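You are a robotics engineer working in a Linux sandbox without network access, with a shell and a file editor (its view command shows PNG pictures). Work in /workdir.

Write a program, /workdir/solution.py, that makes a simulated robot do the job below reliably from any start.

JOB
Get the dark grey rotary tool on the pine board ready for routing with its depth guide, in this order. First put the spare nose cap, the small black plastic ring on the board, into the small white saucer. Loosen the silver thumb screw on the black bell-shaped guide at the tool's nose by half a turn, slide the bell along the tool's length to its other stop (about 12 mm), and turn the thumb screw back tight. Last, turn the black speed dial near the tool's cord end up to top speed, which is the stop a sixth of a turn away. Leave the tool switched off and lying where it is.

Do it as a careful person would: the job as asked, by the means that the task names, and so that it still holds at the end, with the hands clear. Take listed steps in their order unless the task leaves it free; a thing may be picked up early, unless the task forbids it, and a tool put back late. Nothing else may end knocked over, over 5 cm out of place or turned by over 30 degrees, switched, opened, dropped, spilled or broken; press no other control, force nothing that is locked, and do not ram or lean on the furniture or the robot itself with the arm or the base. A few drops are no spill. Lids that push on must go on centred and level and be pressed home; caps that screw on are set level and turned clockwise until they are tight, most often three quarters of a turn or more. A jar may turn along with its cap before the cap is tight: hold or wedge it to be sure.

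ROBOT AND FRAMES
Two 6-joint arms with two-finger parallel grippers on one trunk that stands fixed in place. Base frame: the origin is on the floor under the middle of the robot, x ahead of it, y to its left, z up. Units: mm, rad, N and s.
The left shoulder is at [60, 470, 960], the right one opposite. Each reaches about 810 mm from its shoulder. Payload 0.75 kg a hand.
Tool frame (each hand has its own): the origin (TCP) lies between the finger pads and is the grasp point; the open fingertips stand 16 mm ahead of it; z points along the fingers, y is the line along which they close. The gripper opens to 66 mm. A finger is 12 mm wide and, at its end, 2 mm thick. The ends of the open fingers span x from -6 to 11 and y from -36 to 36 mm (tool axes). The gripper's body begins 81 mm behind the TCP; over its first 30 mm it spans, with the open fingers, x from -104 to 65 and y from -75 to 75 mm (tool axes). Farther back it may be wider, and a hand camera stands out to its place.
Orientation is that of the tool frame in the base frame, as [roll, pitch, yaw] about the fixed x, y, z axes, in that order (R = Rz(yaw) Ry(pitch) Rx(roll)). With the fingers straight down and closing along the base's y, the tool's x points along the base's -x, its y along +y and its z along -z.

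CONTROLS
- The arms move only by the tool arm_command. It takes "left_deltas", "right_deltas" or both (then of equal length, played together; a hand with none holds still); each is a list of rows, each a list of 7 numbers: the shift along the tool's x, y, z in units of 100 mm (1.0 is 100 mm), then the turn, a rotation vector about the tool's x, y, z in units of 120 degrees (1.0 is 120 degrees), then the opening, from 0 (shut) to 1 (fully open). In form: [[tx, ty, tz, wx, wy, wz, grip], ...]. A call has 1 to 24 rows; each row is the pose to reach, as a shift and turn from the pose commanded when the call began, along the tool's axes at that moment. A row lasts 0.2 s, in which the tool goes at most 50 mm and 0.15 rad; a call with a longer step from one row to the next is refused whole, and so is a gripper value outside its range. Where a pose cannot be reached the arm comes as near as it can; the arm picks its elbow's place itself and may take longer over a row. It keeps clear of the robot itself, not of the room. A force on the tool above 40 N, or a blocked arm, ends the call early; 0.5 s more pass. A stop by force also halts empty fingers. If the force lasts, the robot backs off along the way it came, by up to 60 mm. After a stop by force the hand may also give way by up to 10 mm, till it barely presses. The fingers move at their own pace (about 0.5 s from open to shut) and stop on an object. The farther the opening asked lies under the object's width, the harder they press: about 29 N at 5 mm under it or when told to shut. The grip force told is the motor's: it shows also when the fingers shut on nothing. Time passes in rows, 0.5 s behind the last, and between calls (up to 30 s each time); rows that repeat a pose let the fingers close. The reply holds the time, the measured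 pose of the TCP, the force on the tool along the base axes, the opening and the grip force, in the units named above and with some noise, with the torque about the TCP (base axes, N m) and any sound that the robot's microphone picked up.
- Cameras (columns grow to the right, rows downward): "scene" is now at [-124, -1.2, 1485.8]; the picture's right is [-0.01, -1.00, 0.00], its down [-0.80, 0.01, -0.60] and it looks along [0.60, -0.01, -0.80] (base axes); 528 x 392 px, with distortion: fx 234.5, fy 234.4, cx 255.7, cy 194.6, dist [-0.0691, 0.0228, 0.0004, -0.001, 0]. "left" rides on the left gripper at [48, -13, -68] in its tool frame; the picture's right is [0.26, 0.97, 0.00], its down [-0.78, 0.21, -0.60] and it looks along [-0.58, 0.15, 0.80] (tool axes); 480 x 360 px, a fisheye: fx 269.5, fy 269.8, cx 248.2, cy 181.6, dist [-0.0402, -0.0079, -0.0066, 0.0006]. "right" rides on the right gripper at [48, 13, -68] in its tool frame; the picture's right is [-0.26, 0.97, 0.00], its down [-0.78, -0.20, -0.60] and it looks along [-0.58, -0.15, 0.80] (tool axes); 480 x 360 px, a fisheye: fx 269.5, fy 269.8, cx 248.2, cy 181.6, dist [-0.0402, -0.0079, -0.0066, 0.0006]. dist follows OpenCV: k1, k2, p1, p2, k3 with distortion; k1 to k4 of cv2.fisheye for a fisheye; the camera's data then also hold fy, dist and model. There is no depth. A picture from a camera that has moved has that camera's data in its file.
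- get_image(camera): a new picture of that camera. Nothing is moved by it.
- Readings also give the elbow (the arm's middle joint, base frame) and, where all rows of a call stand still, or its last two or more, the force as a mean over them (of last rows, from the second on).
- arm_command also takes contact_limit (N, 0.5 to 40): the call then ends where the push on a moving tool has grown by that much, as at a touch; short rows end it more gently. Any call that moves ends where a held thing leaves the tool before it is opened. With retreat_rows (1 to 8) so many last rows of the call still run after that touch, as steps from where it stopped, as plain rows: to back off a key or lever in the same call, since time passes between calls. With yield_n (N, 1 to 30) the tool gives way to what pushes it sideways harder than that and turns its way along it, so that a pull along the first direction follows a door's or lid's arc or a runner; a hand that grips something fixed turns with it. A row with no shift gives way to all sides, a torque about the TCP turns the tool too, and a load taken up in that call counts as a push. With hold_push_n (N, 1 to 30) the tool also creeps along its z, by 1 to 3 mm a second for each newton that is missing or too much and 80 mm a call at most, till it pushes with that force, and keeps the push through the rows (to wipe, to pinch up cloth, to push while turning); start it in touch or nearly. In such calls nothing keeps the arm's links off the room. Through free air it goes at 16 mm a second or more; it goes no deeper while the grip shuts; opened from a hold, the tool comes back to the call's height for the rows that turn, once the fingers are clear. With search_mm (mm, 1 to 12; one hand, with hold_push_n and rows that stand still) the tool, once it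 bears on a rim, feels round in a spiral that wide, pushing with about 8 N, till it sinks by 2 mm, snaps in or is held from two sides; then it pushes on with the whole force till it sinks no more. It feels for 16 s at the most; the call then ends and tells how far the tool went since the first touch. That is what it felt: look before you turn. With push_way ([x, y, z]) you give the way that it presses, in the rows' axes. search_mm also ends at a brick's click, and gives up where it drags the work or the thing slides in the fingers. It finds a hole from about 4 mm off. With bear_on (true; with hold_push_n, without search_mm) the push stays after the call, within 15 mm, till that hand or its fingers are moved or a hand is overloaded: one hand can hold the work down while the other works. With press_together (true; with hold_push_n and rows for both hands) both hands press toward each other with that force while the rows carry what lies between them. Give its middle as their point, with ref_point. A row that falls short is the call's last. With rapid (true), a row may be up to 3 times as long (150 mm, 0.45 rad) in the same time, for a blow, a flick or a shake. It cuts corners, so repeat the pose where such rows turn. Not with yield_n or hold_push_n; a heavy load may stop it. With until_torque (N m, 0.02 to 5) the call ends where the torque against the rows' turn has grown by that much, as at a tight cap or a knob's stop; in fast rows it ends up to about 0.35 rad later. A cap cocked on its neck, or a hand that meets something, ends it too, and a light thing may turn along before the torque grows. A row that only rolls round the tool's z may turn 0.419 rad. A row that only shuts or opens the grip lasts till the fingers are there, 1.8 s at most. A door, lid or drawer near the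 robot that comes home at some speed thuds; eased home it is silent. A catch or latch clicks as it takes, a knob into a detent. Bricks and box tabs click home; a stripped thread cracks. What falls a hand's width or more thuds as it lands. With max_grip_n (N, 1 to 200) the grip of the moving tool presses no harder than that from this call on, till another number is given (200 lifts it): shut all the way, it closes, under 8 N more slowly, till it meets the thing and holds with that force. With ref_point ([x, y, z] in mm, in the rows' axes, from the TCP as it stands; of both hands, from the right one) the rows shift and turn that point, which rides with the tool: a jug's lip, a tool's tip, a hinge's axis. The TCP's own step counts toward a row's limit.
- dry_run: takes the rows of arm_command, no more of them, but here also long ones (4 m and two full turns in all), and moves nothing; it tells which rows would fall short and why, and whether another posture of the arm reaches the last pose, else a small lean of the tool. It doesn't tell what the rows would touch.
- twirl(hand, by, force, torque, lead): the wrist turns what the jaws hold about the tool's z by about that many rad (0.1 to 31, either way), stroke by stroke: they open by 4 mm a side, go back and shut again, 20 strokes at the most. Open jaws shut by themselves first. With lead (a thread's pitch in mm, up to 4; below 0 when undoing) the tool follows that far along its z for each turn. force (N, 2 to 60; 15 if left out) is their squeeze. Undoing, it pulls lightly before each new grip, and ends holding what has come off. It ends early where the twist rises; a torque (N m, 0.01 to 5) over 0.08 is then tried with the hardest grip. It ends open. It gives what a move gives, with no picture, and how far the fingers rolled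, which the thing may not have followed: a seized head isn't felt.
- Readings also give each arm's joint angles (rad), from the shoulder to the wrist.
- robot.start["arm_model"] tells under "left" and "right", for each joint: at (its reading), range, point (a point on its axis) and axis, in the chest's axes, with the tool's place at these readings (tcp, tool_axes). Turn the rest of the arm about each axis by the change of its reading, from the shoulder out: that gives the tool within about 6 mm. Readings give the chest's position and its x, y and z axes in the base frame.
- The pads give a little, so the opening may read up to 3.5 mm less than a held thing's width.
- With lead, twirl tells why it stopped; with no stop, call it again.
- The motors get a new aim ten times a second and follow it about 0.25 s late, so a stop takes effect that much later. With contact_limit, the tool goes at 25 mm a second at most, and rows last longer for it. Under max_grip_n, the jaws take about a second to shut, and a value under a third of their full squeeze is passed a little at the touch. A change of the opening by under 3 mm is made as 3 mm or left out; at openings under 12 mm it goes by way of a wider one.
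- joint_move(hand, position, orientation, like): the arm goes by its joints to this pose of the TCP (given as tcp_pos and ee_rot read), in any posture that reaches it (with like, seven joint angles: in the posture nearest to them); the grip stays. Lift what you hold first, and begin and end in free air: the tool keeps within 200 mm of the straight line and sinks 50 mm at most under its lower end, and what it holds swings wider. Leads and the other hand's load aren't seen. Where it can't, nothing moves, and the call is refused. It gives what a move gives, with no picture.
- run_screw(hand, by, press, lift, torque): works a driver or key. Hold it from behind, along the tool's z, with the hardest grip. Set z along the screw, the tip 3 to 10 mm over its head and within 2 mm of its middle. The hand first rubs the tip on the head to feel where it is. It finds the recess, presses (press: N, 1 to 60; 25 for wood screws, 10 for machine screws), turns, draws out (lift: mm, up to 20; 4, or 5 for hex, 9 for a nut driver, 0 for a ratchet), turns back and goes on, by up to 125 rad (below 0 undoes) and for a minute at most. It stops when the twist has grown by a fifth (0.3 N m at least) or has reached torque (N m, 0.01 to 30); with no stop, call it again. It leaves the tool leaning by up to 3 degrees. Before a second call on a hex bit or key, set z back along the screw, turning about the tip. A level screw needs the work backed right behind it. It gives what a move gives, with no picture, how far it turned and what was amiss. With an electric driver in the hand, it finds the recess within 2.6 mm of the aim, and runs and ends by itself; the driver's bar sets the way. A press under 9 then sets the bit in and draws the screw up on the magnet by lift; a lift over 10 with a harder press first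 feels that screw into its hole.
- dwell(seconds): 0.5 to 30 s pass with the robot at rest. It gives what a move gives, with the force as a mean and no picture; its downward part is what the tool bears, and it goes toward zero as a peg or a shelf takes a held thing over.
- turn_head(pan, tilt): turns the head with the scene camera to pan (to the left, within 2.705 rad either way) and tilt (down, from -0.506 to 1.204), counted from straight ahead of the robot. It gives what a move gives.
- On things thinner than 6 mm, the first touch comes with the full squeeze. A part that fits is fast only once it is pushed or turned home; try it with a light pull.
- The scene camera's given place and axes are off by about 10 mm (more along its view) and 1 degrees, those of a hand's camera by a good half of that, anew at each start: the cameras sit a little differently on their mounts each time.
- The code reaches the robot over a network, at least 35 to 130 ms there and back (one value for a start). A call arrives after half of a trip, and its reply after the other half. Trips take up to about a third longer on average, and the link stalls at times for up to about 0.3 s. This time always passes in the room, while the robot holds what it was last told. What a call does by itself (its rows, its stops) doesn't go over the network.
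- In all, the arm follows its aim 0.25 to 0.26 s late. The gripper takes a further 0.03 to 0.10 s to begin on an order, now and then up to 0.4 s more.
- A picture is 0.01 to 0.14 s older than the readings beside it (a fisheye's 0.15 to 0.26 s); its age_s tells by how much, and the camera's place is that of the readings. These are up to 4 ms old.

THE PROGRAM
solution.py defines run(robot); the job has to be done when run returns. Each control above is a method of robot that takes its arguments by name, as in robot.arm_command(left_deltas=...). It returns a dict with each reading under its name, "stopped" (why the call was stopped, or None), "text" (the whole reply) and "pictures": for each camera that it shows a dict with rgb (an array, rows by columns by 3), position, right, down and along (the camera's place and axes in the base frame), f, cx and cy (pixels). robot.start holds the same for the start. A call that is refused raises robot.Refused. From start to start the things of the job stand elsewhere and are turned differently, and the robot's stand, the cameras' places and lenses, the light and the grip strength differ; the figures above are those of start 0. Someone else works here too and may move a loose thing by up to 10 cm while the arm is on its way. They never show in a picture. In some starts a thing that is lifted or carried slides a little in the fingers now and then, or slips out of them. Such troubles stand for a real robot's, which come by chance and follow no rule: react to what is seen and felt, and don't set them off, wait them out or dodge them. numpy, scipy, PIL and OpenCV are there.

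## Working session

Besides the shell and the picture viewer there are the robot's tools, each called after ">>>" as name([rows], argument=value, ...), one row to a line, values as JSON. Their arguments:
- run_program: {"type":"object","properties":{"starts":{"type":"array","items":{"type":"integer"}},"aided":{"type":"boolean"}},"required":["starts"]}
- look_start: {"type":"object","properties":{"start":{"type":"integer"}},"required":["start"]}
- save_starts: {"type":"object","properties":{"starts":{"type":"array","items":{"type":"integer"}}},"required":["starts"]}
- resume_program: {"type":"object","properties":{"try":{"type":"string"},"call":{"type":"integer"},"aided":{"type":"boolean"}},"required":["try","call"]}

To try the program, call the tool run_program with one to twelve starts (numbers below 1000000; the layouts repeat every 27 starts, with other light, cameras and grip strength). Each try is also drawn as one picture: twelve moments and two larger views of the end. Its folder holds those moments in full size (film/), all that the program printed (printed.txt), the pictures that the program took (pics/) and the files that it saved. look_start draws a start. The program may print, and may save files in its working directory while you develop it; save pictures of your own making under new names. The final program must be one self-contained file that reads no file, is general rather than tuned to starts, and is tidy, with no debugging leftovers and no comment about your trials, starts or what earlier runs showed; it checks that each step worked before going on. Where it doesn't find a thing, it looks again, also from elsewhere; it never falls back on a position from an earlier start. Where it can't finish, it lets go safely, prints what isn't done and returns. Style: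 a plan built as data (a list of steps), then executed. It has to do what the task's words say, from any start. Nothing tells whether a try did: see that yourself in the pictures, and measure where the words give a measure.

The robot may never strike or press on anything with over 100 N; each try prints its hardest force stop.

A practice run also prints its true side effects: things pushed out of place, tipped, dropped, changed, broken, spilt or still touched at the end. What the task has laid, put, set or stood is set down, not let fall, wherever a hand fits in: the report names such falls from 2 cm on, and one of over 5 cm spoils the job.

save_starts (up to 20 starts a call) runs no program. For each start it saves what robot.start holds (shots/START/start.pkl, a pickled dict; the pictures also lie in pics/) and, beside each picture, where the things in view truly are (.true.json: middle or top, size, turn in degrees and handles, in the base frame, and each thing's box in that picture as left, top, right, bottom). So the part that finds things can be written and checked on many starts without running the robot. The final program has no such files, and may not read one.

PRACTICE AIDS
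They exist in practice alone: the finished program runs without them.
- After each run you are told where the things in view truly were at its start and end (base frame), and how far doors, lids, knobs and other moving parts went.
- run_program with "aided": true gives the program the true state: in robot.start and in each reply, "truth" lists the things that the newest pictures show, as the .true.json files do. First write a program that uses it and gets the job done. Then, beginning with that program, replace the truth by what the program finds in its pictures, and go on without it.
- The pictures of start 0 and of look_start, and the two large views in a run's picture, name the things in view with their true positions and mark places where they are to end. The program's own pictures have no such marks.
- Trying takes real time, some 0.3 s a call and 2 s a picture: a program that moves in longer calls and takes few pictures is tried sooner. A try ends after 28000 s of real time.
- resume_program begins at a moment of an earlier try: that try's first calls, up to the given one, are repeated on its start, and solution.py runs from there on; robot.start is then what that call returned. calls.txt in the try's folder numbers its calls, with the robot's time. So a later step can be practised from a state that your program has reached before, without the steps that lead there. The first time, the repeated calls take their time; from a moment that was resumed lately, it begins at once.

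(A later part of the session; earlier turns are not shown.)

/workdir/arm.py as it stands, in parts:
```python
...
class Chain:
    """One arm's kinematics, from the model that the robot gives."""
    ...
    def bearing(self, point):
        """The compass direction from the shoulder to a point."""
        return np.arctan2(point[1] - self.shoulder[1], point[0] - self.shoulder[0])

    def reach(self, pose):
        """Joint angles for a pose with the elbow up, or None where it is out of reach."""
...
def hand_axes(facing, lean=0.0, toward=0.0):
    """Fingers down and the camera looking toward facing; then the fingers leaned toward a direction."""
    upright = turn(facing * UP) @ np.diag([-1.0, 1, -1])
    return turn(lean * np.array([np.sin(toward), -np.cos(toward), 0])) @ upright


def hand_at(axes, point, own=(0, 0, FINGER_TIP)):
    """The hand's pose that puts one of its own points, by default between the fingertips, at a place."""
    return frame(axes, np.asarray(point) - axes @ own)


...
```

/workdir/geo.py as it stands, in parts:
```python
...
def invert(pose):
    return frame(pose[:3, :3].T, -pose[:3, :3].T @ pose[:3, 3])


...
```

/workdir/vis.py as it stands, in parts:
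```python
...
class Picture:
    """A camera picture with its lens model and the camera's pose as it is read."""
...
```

```bash
cd /workdir && ls runs | tail -50; cat e8.py tf.py o1.py ov.py tl.py mont.py; cat runs/017*/printed.txt | head -150 | cut -c1-200
```

```text
002_start1
004_start0
005_start0
005_start4
006_start1
007_start1
008_start1
009_start1
010_start1
011_start1
012_start1
013_start0
014_start1
015_start2
016_start2
017_start0
017_start7
018_start0
019_start1
019_start10
019_start13
019_start17
019_start3
019_start5
from job import *
def run(robot):
    rig=Rig(robot); job=Job(rig)
    L,R=rig.left,rig.right
    print(L.pose[:3,3],R.pose[:3,3],robot.start['head pan, tilt'])
    L.take_over(); R.take_over()
    for a,s in((L,1),(R,-1)):
        place=np.array([330,400*s,1030]); a.move(hand_at(upright(a,place),place),pace=35)
    rig.call('turn_head',pan=0,tilt=0.95)
    r=robot.get_image(camera='scene'); rig.note(r); rig.pics.append(['scene',dict(r['pictures']['scene']),None,None,None,dict(rig.T),None])
    C=np.array(rig.T['nose cap']['centre']); S=np.array(rig.T['oil saucer']['centre'])
    back=heading(R.chain.bearing(C)); P=[]
    for off in(-90*back+170*UP,-50*back+130*UP,-20*back+90*UP):
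        R.move(hand_at(upright(R,C+off),C+off),rest=2); P.append(R.look())
    pic = Picture(rig.pics[-1][1], np.max([p.rgb for p in P], 0))
    R.mount, f = fit_mount(pic, 'right', R.gap); print('mount',f.x,f.share())
    for p in rig.pics[1:]: p[3]=R.mount
    R.opening=50/66
    for h in(55,28): R.move(hand_at(upright(R,C),C+h*UP),pace=10,rest=2); R.look()
    R.move(hand_at(upright(R,C),C+120*UP))
    for h in(130,70,40): R.move(hand_at(upright(R,S),S+h*UP),pace=15,rest=2); R.look()
    rig.save()
from ov import *
def sc():
    o=list(SC); SC.clear(); return o
for run in ['019_start1','019_start3','019_start17','019_start13','019_start5','019_start10']:
    pics,_,_=pickle.load(open(f'runs/{run}/log.pkl','rb')); p=pics[0]; P=Picture(p[1]); T=p[5]; print(run,end=' ')
    S=np.array(T['rotary tool']['centre'])+[0,-109,4]
    c=tool_candidates(P,np.array([500,0,810.]),350)
    print('tool',int(np.linalg.norm(c[0][:3,3]-S)),sc(),end='')
    for th,n in((CAP,'nose cap'),(SAUCER,'oil saucer')):
        top=np.r_[T[n]['centre'][:2],779+th.height]
        print(' ',n,[int(np.linalg.norm(x-top)) for x in th.candidates(P,np.r_[carry(c[0],[-40,0,0])[:2],top[2]],300)],sc(),end='')
    print()
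    for i,p in enumerate(pics[1:],1):
        P=pic_of(p); th,n=(CAP,'nose cap') if i<6 else (SAUCER,'oil saucer')
        top=np.r_[pics[-1][5][n]['centre'][:2],779+th.height]
        c=th.candidates(P,top,130); o=[]
        for x,s in zip(c[:2],sc()):
            m=th.measure(P,x,10); o.append('%.2f %s %.2f'%(s,'-' if m is None else int(np.linalg.norm(m-top)),th.fit.share()))
        print(' |',i,', '.join(o),end='')
    print()
from ov import *
pics,lags,hist=pickle.load(open(f'runs/{sys.argv[1]}/log.pkl','rb'))
ims=[]
for i in map(int,sys.argv[2:]):
    im=gam(np.uint8(pics[i][1]['rgb'])[...,::-1].copy(),0.7); cv2.putText(im,str(i),(5,15),0,0.5,(0,255,255),1); ims.append(im)
mont(ims,3,'v/a.png')
from find import *
from mont import *
import pickle,sys
np.set_printoptions(precision=1,suppress=True,linewidth=200)
def pic_of(p):
    P=Picture(p[1]); P.pose=p[2]@p[3]; P.hidden=finger_mask(P,p[3],p[4]); return P
def overlay(P,fit,s=2,text='',box=None):
    im=gam(cv2.resize(np.uint8(P.rgb[...,::-1]),None,fx=s,fy=s,interpolation=cv2.INTER_CUBIC),0.6).copy()
    fit.look(); px=fit.pixels[fit.used]
    off,st=find_edges(P,px,fit.normals[fit.used],fit.outline.kinds[fit.used],1.5)
    for u,o,k in zip(px,off,st):
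        c=(0,255,0) if abs(o)<1.3 and k>0.2 else (0,0,255)
        cv2.circle(im,tuple(np.int32(((u+.5)*s-.5)*16)),18,c,-1,cv2.LINE_AA,4)
    if box is not None: im=im[int(box[1]*s):int(box[3]*s),int(box[0]*s):int(box[2]*s)].copy()
    cv2.putText(im,text,(5,15),0,0.5,(0,255,255),1)
    return im
import pickle,sys,numpy as np
pics,lags,hist=pickle.load(open(f'runs/{sys.argv[1]}/log.pkl','rb'))
last=None
for i,p in enumerate(pics):
    t=p[5].get(sys.argv[2]); c=t and (t['centre'],t.get('yaw'))
    if c!=last: print(i,p[0],c)
    last=c
import sys,cv2,numpy as np
def mont(ims,cols,out):
    h=max(i.shape[0] for i in ims); w=max(i.shape[1] for i in ims)
    rows=(len(ims)+cols-1)//cols
    M=np.zeros((rows*h,cols*w,3),np.uint8)
    for k,i in enumerate(ims): M[k//cols*h:k//cols*h+i.shape[0],k%cols*w:k%cols*w+i.shape[1]]=i
    cv2.imwrite(out,M)
def gam(i,g=0.7): return (255*(i/255.)**g).astype(np.uint8)
if __name__=='__main__':
    cols=int(sys.argv[1]); sc=float(sys.argv[2]); ims=[]
    for f in sys.argv[3:]:
        i=gam(cv2.resize(cv2.imread(f),None,fx=sc,fy=sc,interpolation=cv2.INTER_CUBIC if sc>1 else cv2.INTER_AREA))
        cv2.putText(i,f.split('/')[-1],(5,15),0,0.5,(0,255,255),1); ims.append(i)
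    mont(ims,cols,'v/a.png')
   lean left 0.0
   lean right 20.0
   lean right 22.0
   lean right 29.0
mount [ 0.2  1.5  1.1  0.  -0.   0. ] 0.8870967741935484
   lean right 0.0
   lean left 10.0
   lean left 12.0
   lean left 18.0
mount [-1.1  1.   4.3 -0.   0.   0. ] 0.9354838709677419

  see 6 l d 1.2 1.4 sl -0.0 sh 0.92 0.88 in [15.5  0.1 96.2] gap 65.9 tip 107.4
   lean left 25.0

  see 7 l d 4.0 1.0 sl -0.0 sh 0.85 0.00 in [-33.   -4.6  84.8] gap 65.9 tip 76.0

  see 8 l d 1.4 0.3 sl -0.0 sh 0.85 0.00 in [-20.3  -0.6  50.9] gap 65.9 tip 39.5

  see 9 l d 2.6 0.7 sl 0.0 sh 0.71 0.00 in [ 0.9 -1.   5.3] gap 65.9 tip -10.4
 m [ 1.   1.8 -1.1] m [ 1.  -0.7  1.1]> before hold t 39.4 | screw 0.0 510 27 838 roll 0.0 bell -0.0 dial 120.0 tool 510 136 805 -180.0

  see 10 l d 2.0 0.6 sl 0.0 sh 0.71 0.00 in [5.2 0.5 3.4] gap 50.0 tip -13.9
> held gap 50.0 t 41.2 | screw 0.0 509 28 838 roll 0.01 bell -0.0 dial 120.0 tool 508 137 805 -179.0
   lean right 14.0

  see 11 r d 11.2 4.4 sl 0.0 sh 0.73 0.61 in [-58.6  42.9 135.9] gap 65.9 tip 134.0
   lean right 30.0

  see 12 r d 5.1 0.4 sl 0.0 sh 0.74 0.95 in [20.3 -1.6 64.1] gap 30.0 tip 78.1

  see 13 r d 1.9 0.9 sl -0.0 sh 0.63 0.91 in [13.5 -1.5 37.6] gap 30.0 tip 51.1
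  lost 0.5714285714285714

  see 14 r d 0.1 0.0 sl -0.0 sh 0.58 0.75 in [ 8.1 -0.2 23.8] gap 30.0 tip 36.5
  lost 0.49230769230769234

  see 15 r d 0.0 0.2 sl -0.0 sh 0.59 0.55 in [ 3.  -1.1 15.8] gap 30.0 tip 26.5
  lost 0.47101449275362317

  see 16 r d 0.0 0.0 sl -0.0 sh 0.57 0.48 in [ 4.8 -1.5 12. ] gap 30.0 tip 24.1
  lost 0.49777777777777776

  see 17 r d 0.1 1.1 sl -0.0 sh 0.57 0.73 in [ 6.7  2.1 10.6] gap 30.0 tip 24.0
 m [-3.7  0.7  1.4] m [ 0.8 -0.  -3. ] m [-0.5 -0.7 -1.6] m [ 0.4 -0.3 -0.3]
  see 18 r d 0.7 0.4 sl -0.0 sh 0.67 0.84 in [ 4.6 -0.5 13.6] gap 13.7 tip 25.8
> gripped 18 t 68.8 | screw 0.4 509 28 838 roll 0.0 bell 0.0 dial 120.0 tool 508 136 805 -180.0
> turned 48.3 M 0.06 gap 13.3 t 75.4 | screw 44.2 511 30 838 roll 0.01 bell 0.0 dial 120.0 tool 510 139 805 -179.0
  lost 0.5227272727272727

  see 19 r d 0.1 0.1 sl -0.0 sh 0.62 0.33 in [ 5.   1.1 13.6] gap 13.3 tip 25.5
  lost 0.5367647058823529

  see 20 r d 0.1 0.2 sl -0.0 sh 0.58 0.52 in [ 3.4 -0.8 14.9] gap 29.6 tip 25.6
  lost 0.537117903930131

  see 21 r d 0.1 0.3 sl -0.0 sh 0.54 0.78 in [7.3 1.8 9.9] gap 29.6 tip 24.0
 m [-4.4  0.   1.5] m [ 2.5 -0.2  1.6] m [0.6 0.3 0.3]
  see 22 r d 1.1 0.8 sl -0.0 sh 0.64 0.86 in [ 6.7 -0.4 13. ] gap 13.7 tip 26.4
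> gripped 17 t 87.5 | screw 44.6 510 29 838 roll 0.0 bell 0.0 dial 120.0 tool 509 138 805 -180.0
> turned 48.9 M 0.18 gap 13.7 t 92.9 | screw 95.7 511 30 838 roll 0.01 bell -0.0 dial 120.0 tool 510 139 805 -179.0
  lost 0.5333333333333333

  see 23 r d 0.1 0.3 sl -0.0 sh 0.64 0.35 in [ 6.8  1.  13.3] gap 13.7 tip 26.4
  lost 0.582089552238806

  see 24 r d 0.1 0.2 sl -0.0 sh 0.64 0.57 in [ 5.  -0.3 14. ] gap 30.0 tip 25.7
  lost 0.5238095238095238

  see 25 r d 0.2 0.8 sl -0.0 sh 0.59 0.76 in [ 7.6  2.1 10.7] gap 30.0 tip 24.6
 m [-4.3  0.4  0.7] m [ 1.4  0.2 -1.3] m [ 0.6 -0.2 -0.1]
  see 26 r d 1.6 0.7 sl -0.0 sh 0.65 0.79 in [ 6.2 -0.2 12.2] gap 13.3 tip 25.4
> gripped 19 t 105.3 | screw 95.6 510 29 838 roll 0.0 bell 1.1 dial 120.0 tool 509 138 805 -180.0
> turned 49.1 M 0.08 gap 13.3 t 111.5 | screw 144.1 512 30 840 roll 0.01 bell -0.0 dial 120.0 tool 510 139 806 -179.0
  lost 0.4943820224719101

  see 27 r d 0.1 0.2 sl -0.0 sh 0.63 0.35 in [ 6.6  1.1 12.6] gap 13.3 tip 25.6
  lost 0.5

  see 28 r d 0.2 0.4 sl -0.0 sh 0.55 0.41 in [ 8.4  0.9 15.1] gap 30.3 tip 28.6
  lost 0.5238095238095238

  see 29 r d 0.1 1.1 sl -0.0 sh 0.54 0.76 in [ 7.8  2.  10.7] gap 30.3 tip 24.7
 m [-4.4  0.3  0.6] m [ 0.8 -0.2 -4. ] m [ 0.4 -0.5 -0.8]
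  see 30 r d 1.6 0.4 sl -0.0 sh 0.63 0.79 in [ 6.2 -0.2 12.2] gap 13.7 tip 25.5
> gripped 18 t 124.0 | screw 143.9 510 29 838 roll 0.0 bell 1.0 dial 120.0 tool 509 138 805 -180.0
> turned 48.8 M 0.08 gap 13.3 t 130.6 | screw 180.0 511 29 840 roll 0.01 bell 1.0 dial 120.0 tool 510 139 806 -179.0
  lost 0.39080459770114945

  see 31 r d 0.2 0.3 sl -0.0 sh 0.61 0.33 in [ 6.9  1.1 12.6] gap 13.3 tip 25.8
  lost 0.5808823529411765

  see 32 r d 0.1 0.1 sl -0.0 sh 0.59 0.39 in [ 9.1  1.4 13.9] gap 29.2 tip 27.8
  lost 0.5401785714285714

  see 33 r d 0.0 0.1 sl -0.0 sh 0.56 0.76 in [ 7.8  2.4 13.4] gap 29.2 tip 27.0
 m [-3.1  1.2 -1.6] m [ 1.4 -0.4 -2.8] m [-0.   0.3 -1.8] m [ 1.2 -0.1  0.9] m [1.1 0.1 0.9] m [ 0.5 -0.2 -1.5] m [ 0.2 -0.6 -0.3]
  see 34 r d 1.2 0.6 sl -0.0 sh 0.66 0.89 in [ 5.3 -0.3 13.3] gap 13.7 tip 26.0
> gripped 17 t 147.8 | screw 179.9 509 28 838 roll 0.0 bell 1.0 dial 120.0 tool 509 138 805 -180.0
> turned 48.7 M 0.04 gap 13.3 t 154.4 | screw 180.0 510 28 838 roll 0.0 bell 1.2 dial 120.0 tool 509 138 805 -180.0
  lost 0.5119047619047619

  see 35 r d 0.2 0.6 sl -0.0 sh 0.67 0.29 in [ 5.5  1.2 13.5] gap 13.3 tip 25.7
  lost 0.5357142857142857

  see 36 r d 0.0 0.2 sl -0.0 sh 0.55 0.73 in [ 7.2  2.6 13.9] gap 29.2 tip 26.8
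 m [-2.5  1.6 -1.6] m [1.6 0.2 0.5] m [ 0.   0.3 -0.9]  lost 0.5885167464114832

  see 37 r d 0.1 0.0 sl -0.0 sh 0.61 0.74 in [ 5.7 -0.2 12.6] gap 13.7 tip 25.6
> gripped 24 t 165.9 | screw 180.0 510 28 838 roll 0.0 bell 1.8 dial 120.0 tool 509 138 805 -180.0
  lost 0.4976303317535545

  see 38 r d 4.1 1.2 sl 5.5 sh 0.59 0.68 in [ 6.4  0.3 12. ] gap 13.7 tip 25.4
> pull t 169.1 | screw 179.8 508 21 838 roll 0.0 bell 6.8 dial 120.0 tool 508 137 805 180.0
  lost 0.5735294117647058

  see 39 r d 0.0 0.1 sl 7.7 sh 0.58 0.83 in [ 6.2  0.1 12.3] gap 13.3 tip 25.7
> pull t 172.5 | screw 179.8 508 19 838 roll 0.0 bell 8.9 dial 120.0 tool 508 137 805 180.0
  lost 0.5588235294117647

  see 40 r d 0.0 0.0 sl 10.6 sh 0.56 0.79 in [ 6.3  0.1 12.3] gap 13.3 tip 25.6
> pull t 175.8 | screw 179.2 506 14 839 roll 0.0 bell 12.0 dial 120.0 tool 507 135 806 179.0

  see 41 r d 1.4 0.6 sl 11.3 sh 0.60 0.64 in [ 7.4  4.9 12.8] gap 29.6 tip 26.4
> let go t 178.2 | screw 179.1 506 15 838 roll 0.0 bell 12.0 dial 120.0 tool 507 135 805 179.0
  lost 0.5761904761904761

  see 42 r d 0.0 0.1 sl 12.0 sh 0.60 0.73 in [ 6.7  4.3 13.6] gap 29.6 tip 27.0
  lost 0.583941605839416

  see 43 r d 7.8 1.8 sl 12.0 sh 0.58 0.61 in [ 1.5 -4.3 16.7] gap 29.6 tip 27.0
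 m [ 5.4  3.2 -1.1] m [ 0.3  0.2 -1.1]
  see 44 r d 0.5 0.7 sl 12.0 sh 0.61 0.60 in [ 3.1 -0.2 12.5] gap 14.4 tip 24.1
> gripped 16 t 187.2 | screw 179.1 509 19 838 roll 0.0 bell 9.5 dial 120.0 tool 509 137 805 180.0
> pulled t 189.2 | screw 179.4 507 16 839 roll 0.0 bell 12.0 dial 120.0 tool 508 136 806 180.0
> turned -48.5 M 0.17 gap 13.3 t 195.6 | screw 135.4 504 13 838 roll 0.0 bell 12.0 dial 120.0 tool 506 134 805 179.0
  lost 0.28426395939086296

  see 45 r d 0.0 0.2 sl 12.0 sh 0.57 0.85 in [ 3.6 -0.6 14.1] gap 13.3 tip 25.9
  lost 0.4972067039106145

  see 46 r d 0.0 0.1 sl 12.0 sh 0.56 0.82 in [ 4.4  4.1 12.9] gap 29.2 tip 25.3

  see 47 r d 4.2 1.3 sl 12.0 sh 0.61 0.64 in [ 4.1 -2.  16.8] gap 29.2 tip 28.6
 m [ 2.7  1.7 -2.5] m [-0.4 -0.2 -3.8] m [-1.1  0.2 -2.3] m [-0.1  1.   1.5] m [1.1 1.4 1.7] m [ 0.2 -0.  -2.3] m [0.  0.9 1. ] m [-0.2  0.5 -2.4] m [-0.9 -0.5 -3. ]
  see 48 r d 2.0 0.9 sl 12.0 sh 0.65 0.30 in [ 4.5 -0.7 11.4] gap 14.4 tip 24.0
> gripped 16 t 214.8 | screw 135.4 504 16 838 roll -0.02 bell 11.0 dial 120.0 tool 507 136 805 179.0
> pulled t 216.8 | screw 135.8 502 14 840 roll -0.02 bell 12.0 dial 120.0 tool 506 134 806 178.0
> turned -49.0 M 0.11 gap 13.3 t 222.4 | screw 96.0 500 13 838 roll -0.03 bell 12.0 dial 120.0 tool 505 133 805 178.0
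  lost 0.5571428571428572
```

View /workdir/start0/pics/000_scene.png

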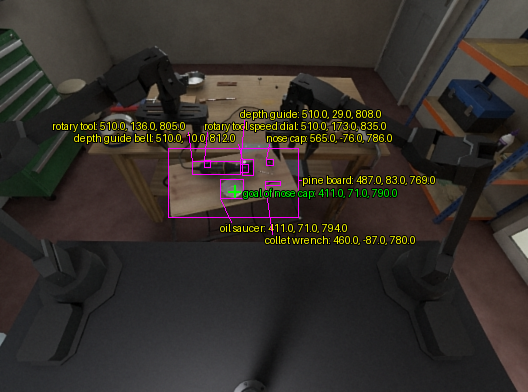

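```bash
cd /workdir && python3 o1.py 019_start3 0 1 3 4 5 6 7 8 && cp v/a.png v/b.png && python3 o1.py 017_start0 9 12 15 18 19 37 40 41 44
```

```text
(no output)
```

View /workdir/v/b.png

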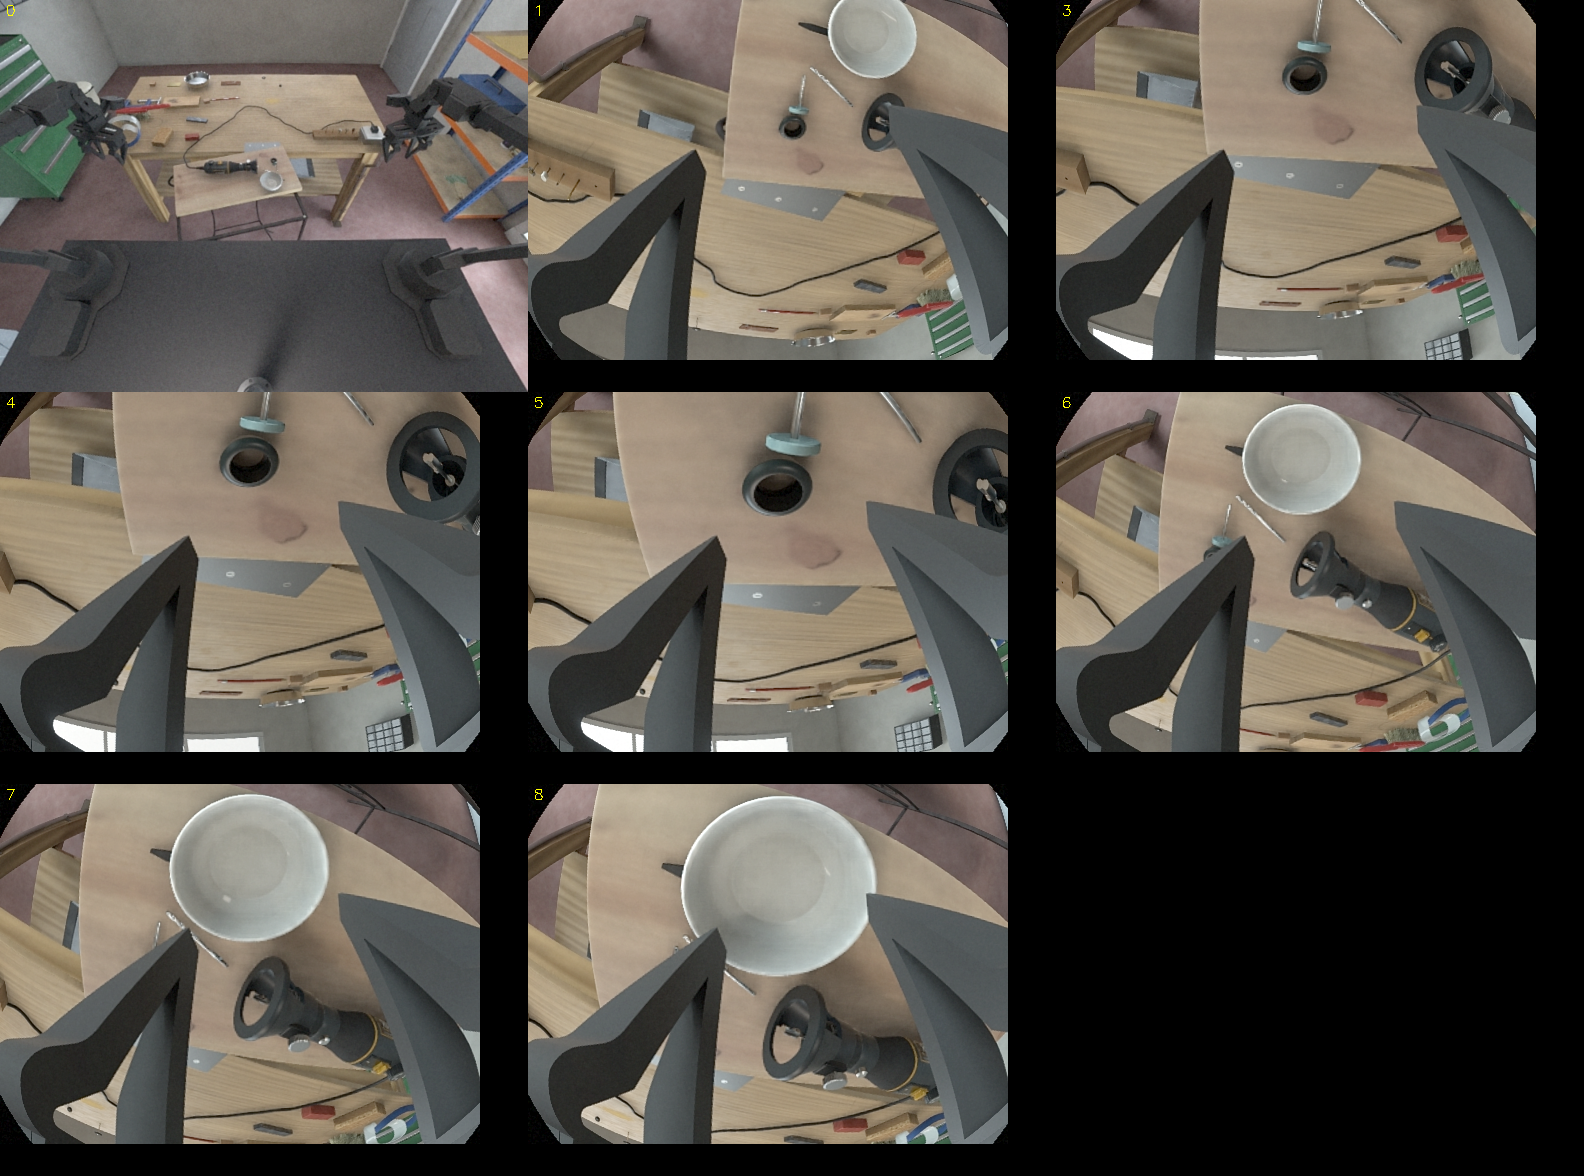

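View /workdir/v/a.png

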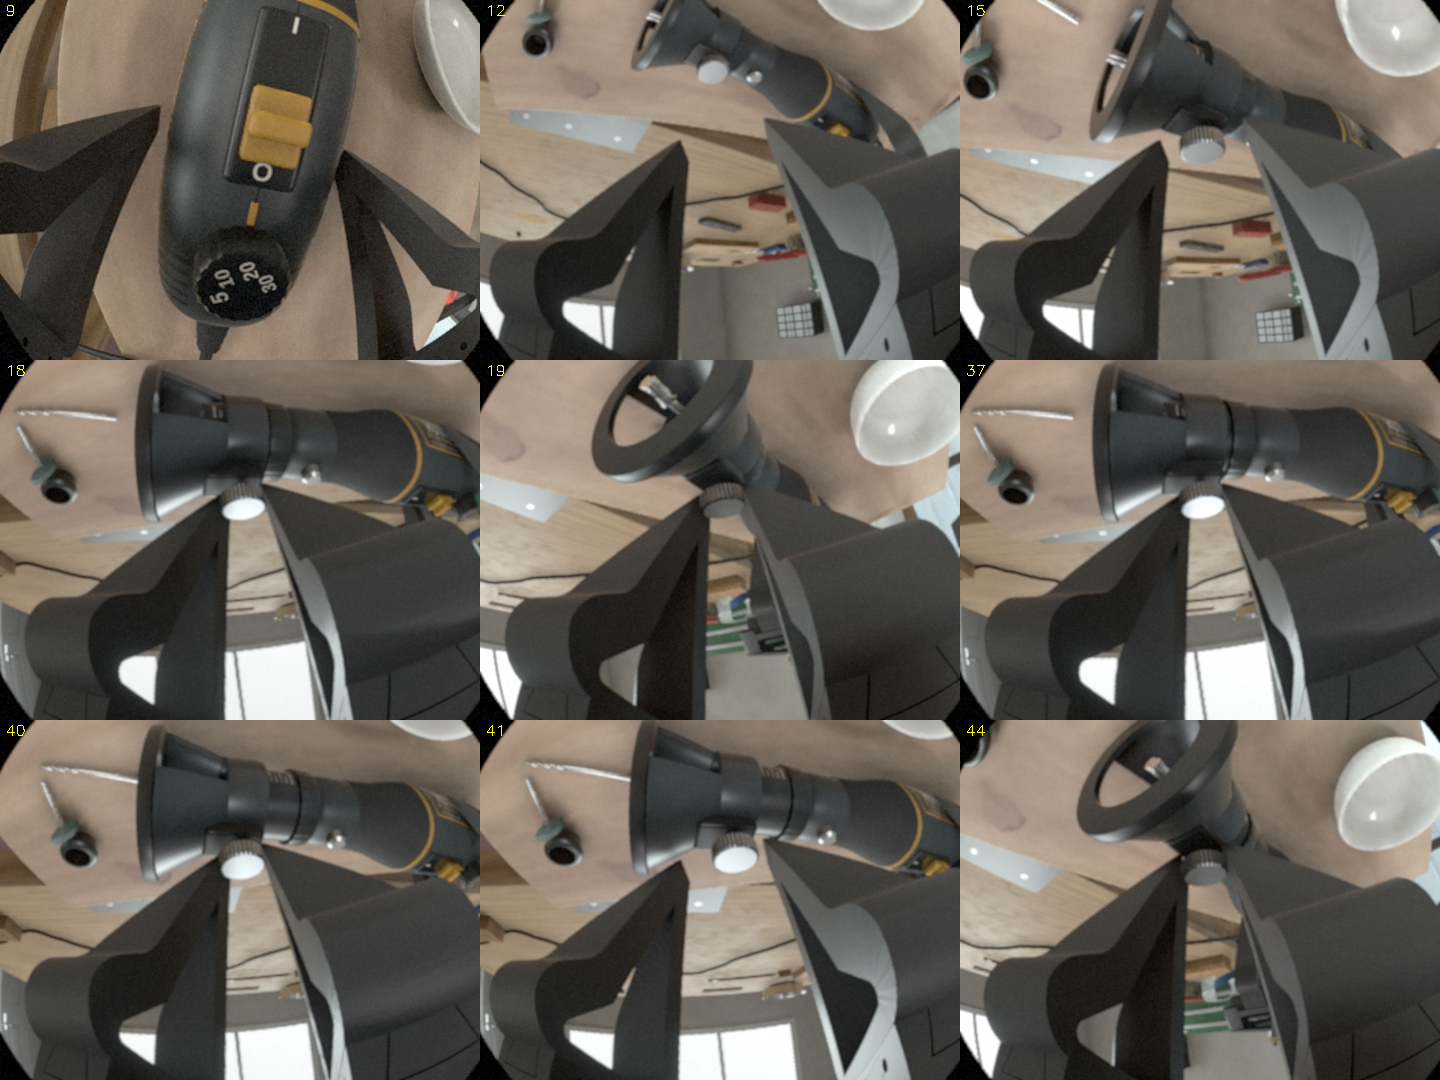

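```bash
cd /workdir && ls shots | head -40 | tr '\n' ' '; ls shots/0 shots/0/pics; python3 - <<'E'
import json,glob,pickle,numpy as np
from arm import *
np.set_printoptions(precision=1,suppress=True,linewidth=200)
names=set()
for s in range(27):
    fs=glob.glob(f'shots/{s}/pics/*scene.true.json')
    if not fs: continue
    d=json.load(open(fs[0])); d=d if isinstance(d,list) else d.get('things',d)
    T={t['name']:t for t in d}; names|=set(T)
    if 'oil saucer' not in T or 'rotary tool' not in T: print(s,'missing'); continue
    S=np.array(T['rotary tool']['centre'])+[0,-109,4]; sa=np.array(T['oil saucer']['centre'])
    print(s,S[:2],'saucer x_tool %.0f y %.0f'%(-(sa-S)[1],(sa-S)[0]),'dist R %.0f'%np.hypot(sa[0]-60,sa[1]+470),T['pine board']['centre'],T['pine board'].get('size'),T['pine board'].get('yaw'))
print(names)
st=pickle.load(open('shots/0/start.pkl','rb'))
c=Chain(st,'right')
for lean in (0.5,0.6,0.7,0.8,0.9):
    o=[]
    for d in range(600,860,20):
        p=np.array([60+d*np.cos(1.1),-470+d*np.sin(1.1),788]); b=c.bearing(p)
        q=c.reach(hand_at(hand_axes(b,lean,b),p)); o.append('%d:%s'%(d,'-' if q is None else '%.2f'%q[2]))
    print(lean,' '.join(o))
E
```

```text
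0 1 10 11 12 13 14 15 16 17 18 19 2 20 21 22 23 24 25 26 27 28 3 4 5 54 6 7 8 9 shots/0:
pics
start.pkl

shots/0/pics:
000_left.json
000_left.png
000_left.true.json
000_right.json
000_right.png
000_right.true.json
000_scene.json
000_scene.png
000_scene.true.json
0 [510.  27.] saucer x_tool -44 y -99 dist R 645 [487.0, 83.0, 769.0] [484.0, 247.0, 19.0] 104.0
1 [460.  77.] saucer x_tool -117 y -112 dist R 724 [437.0, 133.0, 769.0] [484.0, 247.0, 19.0] 104.0
2 [510. -23.] saucer x_tool -115 y -105 dist R 659 [487.0, 33.0, 769.0] [484.0, 247.0, 19.0] 104.0
3 [510.  27.] saucer x_tool 87 y -71 dist R 558 [487.0, 83.0, 769.0] [484.0, 247.0, 19.0] 104.0
4 [510.  27.] saucer x_tool -112 y -99 dist R 703 [487.0, 83.0, 769.0] [484.0, 247.0, 19.0] 104.0
5 [460.  27.] saucer x_tool -2 y -91 dist R 587 [437.0, 83.0, 769.0] [484.0, 247.0, 19.0] 104.0
6 [510. -23.] saucer x_tool -25 y -97 dist R 589 [487.0, 33.0, 769.0] [484.0, 247.0, 19.0] 104.0
7 [510.  77.] saucer x_tool 61 y -66 dist R 619 [487.0, 133.0, 769.0] [484.0, 247.0, 19.0] 104.0
8 [510. -23.] saucer x_tool -19 y -85 dist R 592 [487.0, 33.0, 769.0] [484.0, 247.0, 19.0] 104.0
9 [510.  27.] saucer x_tool -125 y -115 dist R 706 [487.0, 83.0, 769.0] [484.0, 247.0, 19.0] 104.0
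10 [510.  77.] saucer x_tool -30 y -86 dist R 682 [487.0, 133.0, 769.0] [484.0, 247.0, 19.0] 104.0
11 [510.  27.] saucer x_tool -63 y -97 dist R 662 [487.0, 83.0, 769.0] [484.0, 247.0, 19.0] 104.0
12 [510.  27.] saucer x_tool -60 y -98 dist R 659 [487.0, 83.0, 769.0] [484.0, 247.0, 19.0] 104.0
13 [510. -23.] saucer x_tool -25 y -89 dist R 594 [487.0, 33.0, 769.0] [484.0, 247.0, 19.0] 104.0
14 [510.  27.] saucer x_tool -20 y -95 dist R 627 [487.0, 83.0, 769.0] [484.0, 247.0, 19.0] 104.0
15 [510.  27.] saucer x_tool -115 y -113 dist R 699 [487.0, 83.0, 769.0] [484.0, 247.0, 19.0] 104.0
16 [510.  27.] saucer x_tool -76 y -104 dist R 669 [487.0, 83.0, 769.0] [484.0, 247.0, 19.0] 104.0
17 [560.  27.] saucer x_tool -82 y -103 dist R 702 [537.0, 83.0, 769.0] [484.0, 247.0, 19.0] 104.0
18 [510. -23.] saucer x_tool -108 y -110 dist R 651 [487.0, 33.0, 769.0] [484.0, 247.0, 19.0] 104.0
19 [510.  27.] saucer x_tool -48 y -106 dist R 644 [487.0, 83.0, 769.0] [484.0, 247.0, 19.0] 104.0
20 [460.  27.] saucer x_tool -89 y -98 dist R 659 [437.0, 83.0, 769.0] [484.0, 247.0, 19.0] 104.0
21 [460.  77.] saucer x_tool 44 y -86 dist R 593 [437.0, 133.0, 769.0] [484.0, 247.0, 19.0] 104.0
22 [510.  27.] saucer x_tool -10 y -90 dist R 622 [487.0, 83.0, 769.0] [484.0, 247.0, 19.0] 104.0
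23 [510. -23.] saucer x_tool 35 y -86 dist R 550 [487.0, 33.0, 769.0] [484.0, 247.0, 19.0] 104.0
24 [460.  77.] saucer x_tool -121 y -107 dist R 729 [437.0, 133.0, 769.0] [484.0, 247.0, 19.0] 104.0
25 [510.  27.] saucer x_tool -59 y -104 dist R 655 [487.0, 83.0, 769.0] [484.0, 247.0, 19.0] 104.0
26 [510.  27.] saucer x_tool -27 y -87 dist R 637 [487.0, 83.0, 769.0] [484.0, 247.0, 19.0] 104.0
{'sanding block', 'rotary tool plug', 'router bit', 'depth guide', 'rotary tool power switch', 'rotary tool', 'polishing compound block', 'rotary tool speed dial', 'oil saucer', 'pine board', 'collet wrench', 'nose cap', 'shaft lock button', 'disc grinding stone', 'depth guide thumb screw', 'depth guide bell', 'spiral cutting bit'}
0.5 600:1.41 620:1.29 640:1.16 660:1.00 680:0.82 700:- 720:- 740:- 760:- 780:- 800:- 820:- 840:-
0.6 600:1.52 620:1.41 640:1.28 660:1.15 680:0.99 700:0.80 720:- 740:- 760:- 780:- 800:- 820:- 840:-
0.7 600:1.61 620:1.50 640:1.39 660:1.27 680:1.13 700:0.97 720:0.77 740:- 760:- 780:- 800:- 820:- 840:-
0.8 600:1.68 620:1.58 640:1.48 660:1.36 680:1.24 700:1.09 720:0.93 740:0.71 760:- 780:- 800:- 820:- 840:-
0.9 600:1.75 620:1.65 640:1.55 660:1.44 680:1.32 700:1.19 720:1.04 740:0.86 760:- 780:- 800:- 820:- 840:-
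```

```bash
cd /workdir && cp arm.py arm_old.py && cp job.py job_old.py && cp dev.py dev_old.py && python3 - <<'E'
from ov import *
pics,lags,hist=pickle.load(open('runs/017_start0/log.pkl','rb'))
o=[]
for p in pics[11:60]:
    o.append((invert(p[2])@Picture(p[1]).pose)[:3,3])
o=np.array(o); print(o.mean(0),o.std(0).round(2).tolist(), abs(o-o.mean(0)).max(0), pics[11][1].keys())
E
head -20 runs/017_start0/calls.txt | cut -c1-150; ls runs/017_start0; python3 - <<'E'
import pickle
st=pickle.load(open('/workdir/shots/0/start.pkl','rb')); print([k for k in st]); print(st['arm_model']['right']['range'])
E
```

```text
[ 47.1  11.5 -67.6] [0.41, 0.26, 0.29] [0.7 0.5 0.5] dict_keys(['position', 'right', 'down', 'along', 'f', 'cx', 'cy', 'fy', 'dist', 'model', 'age_s', 'rgb'])
1 0.8 s joint_move
2 1.6 s joint_move
3 5.0 s arm_command
4 8.7 s arm_command
5 8.8 s get_image
6 10.3 s arm_command
7 10.4 s get_image
8 12.0 s arm_command
9 12.1 s get_image
10 14.1 s arm_command
11 18.3 s arm_command
12 22.0 s arm_command
13 22.1 s get_image
14 23.5 s arm_command
15 23.6 s get_image
16 25.1 s arm_command
17 25.2 s get_image
18 25.5 s get_image
19 31.2 s arm_command
20 32.6 s arm_command
calls.txt
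film
film.png
log.pkl
pics
printed.txt
solution.py
['stopped', 'text', 'time_s', 'left_tcp_pos', 'left_ee_rot', 'left_contact_force', 'left_moment', 'left_finger_gap', 'left_grasp_force', 'left_joint angles', 'left_elbow', 'right_tcp_pos', 'right_ee_rot', 'right_contact_force', 'right_moment', 'right_finger_gap', 'right_grasp_force', 'right_joint angles', 'right_elbow', 'chest position', 'chest axes', 'head pan, tilt', 'pictures', 'arm_model']
[[-3.05433, 3.05433], [-1.81514, 1.22173], [0.0, 0.0], [0.03491, 3.10669], [-3.05433, 3.05433], [-1.8326, 2.19911], [-3.05433, 3.05433]]
```

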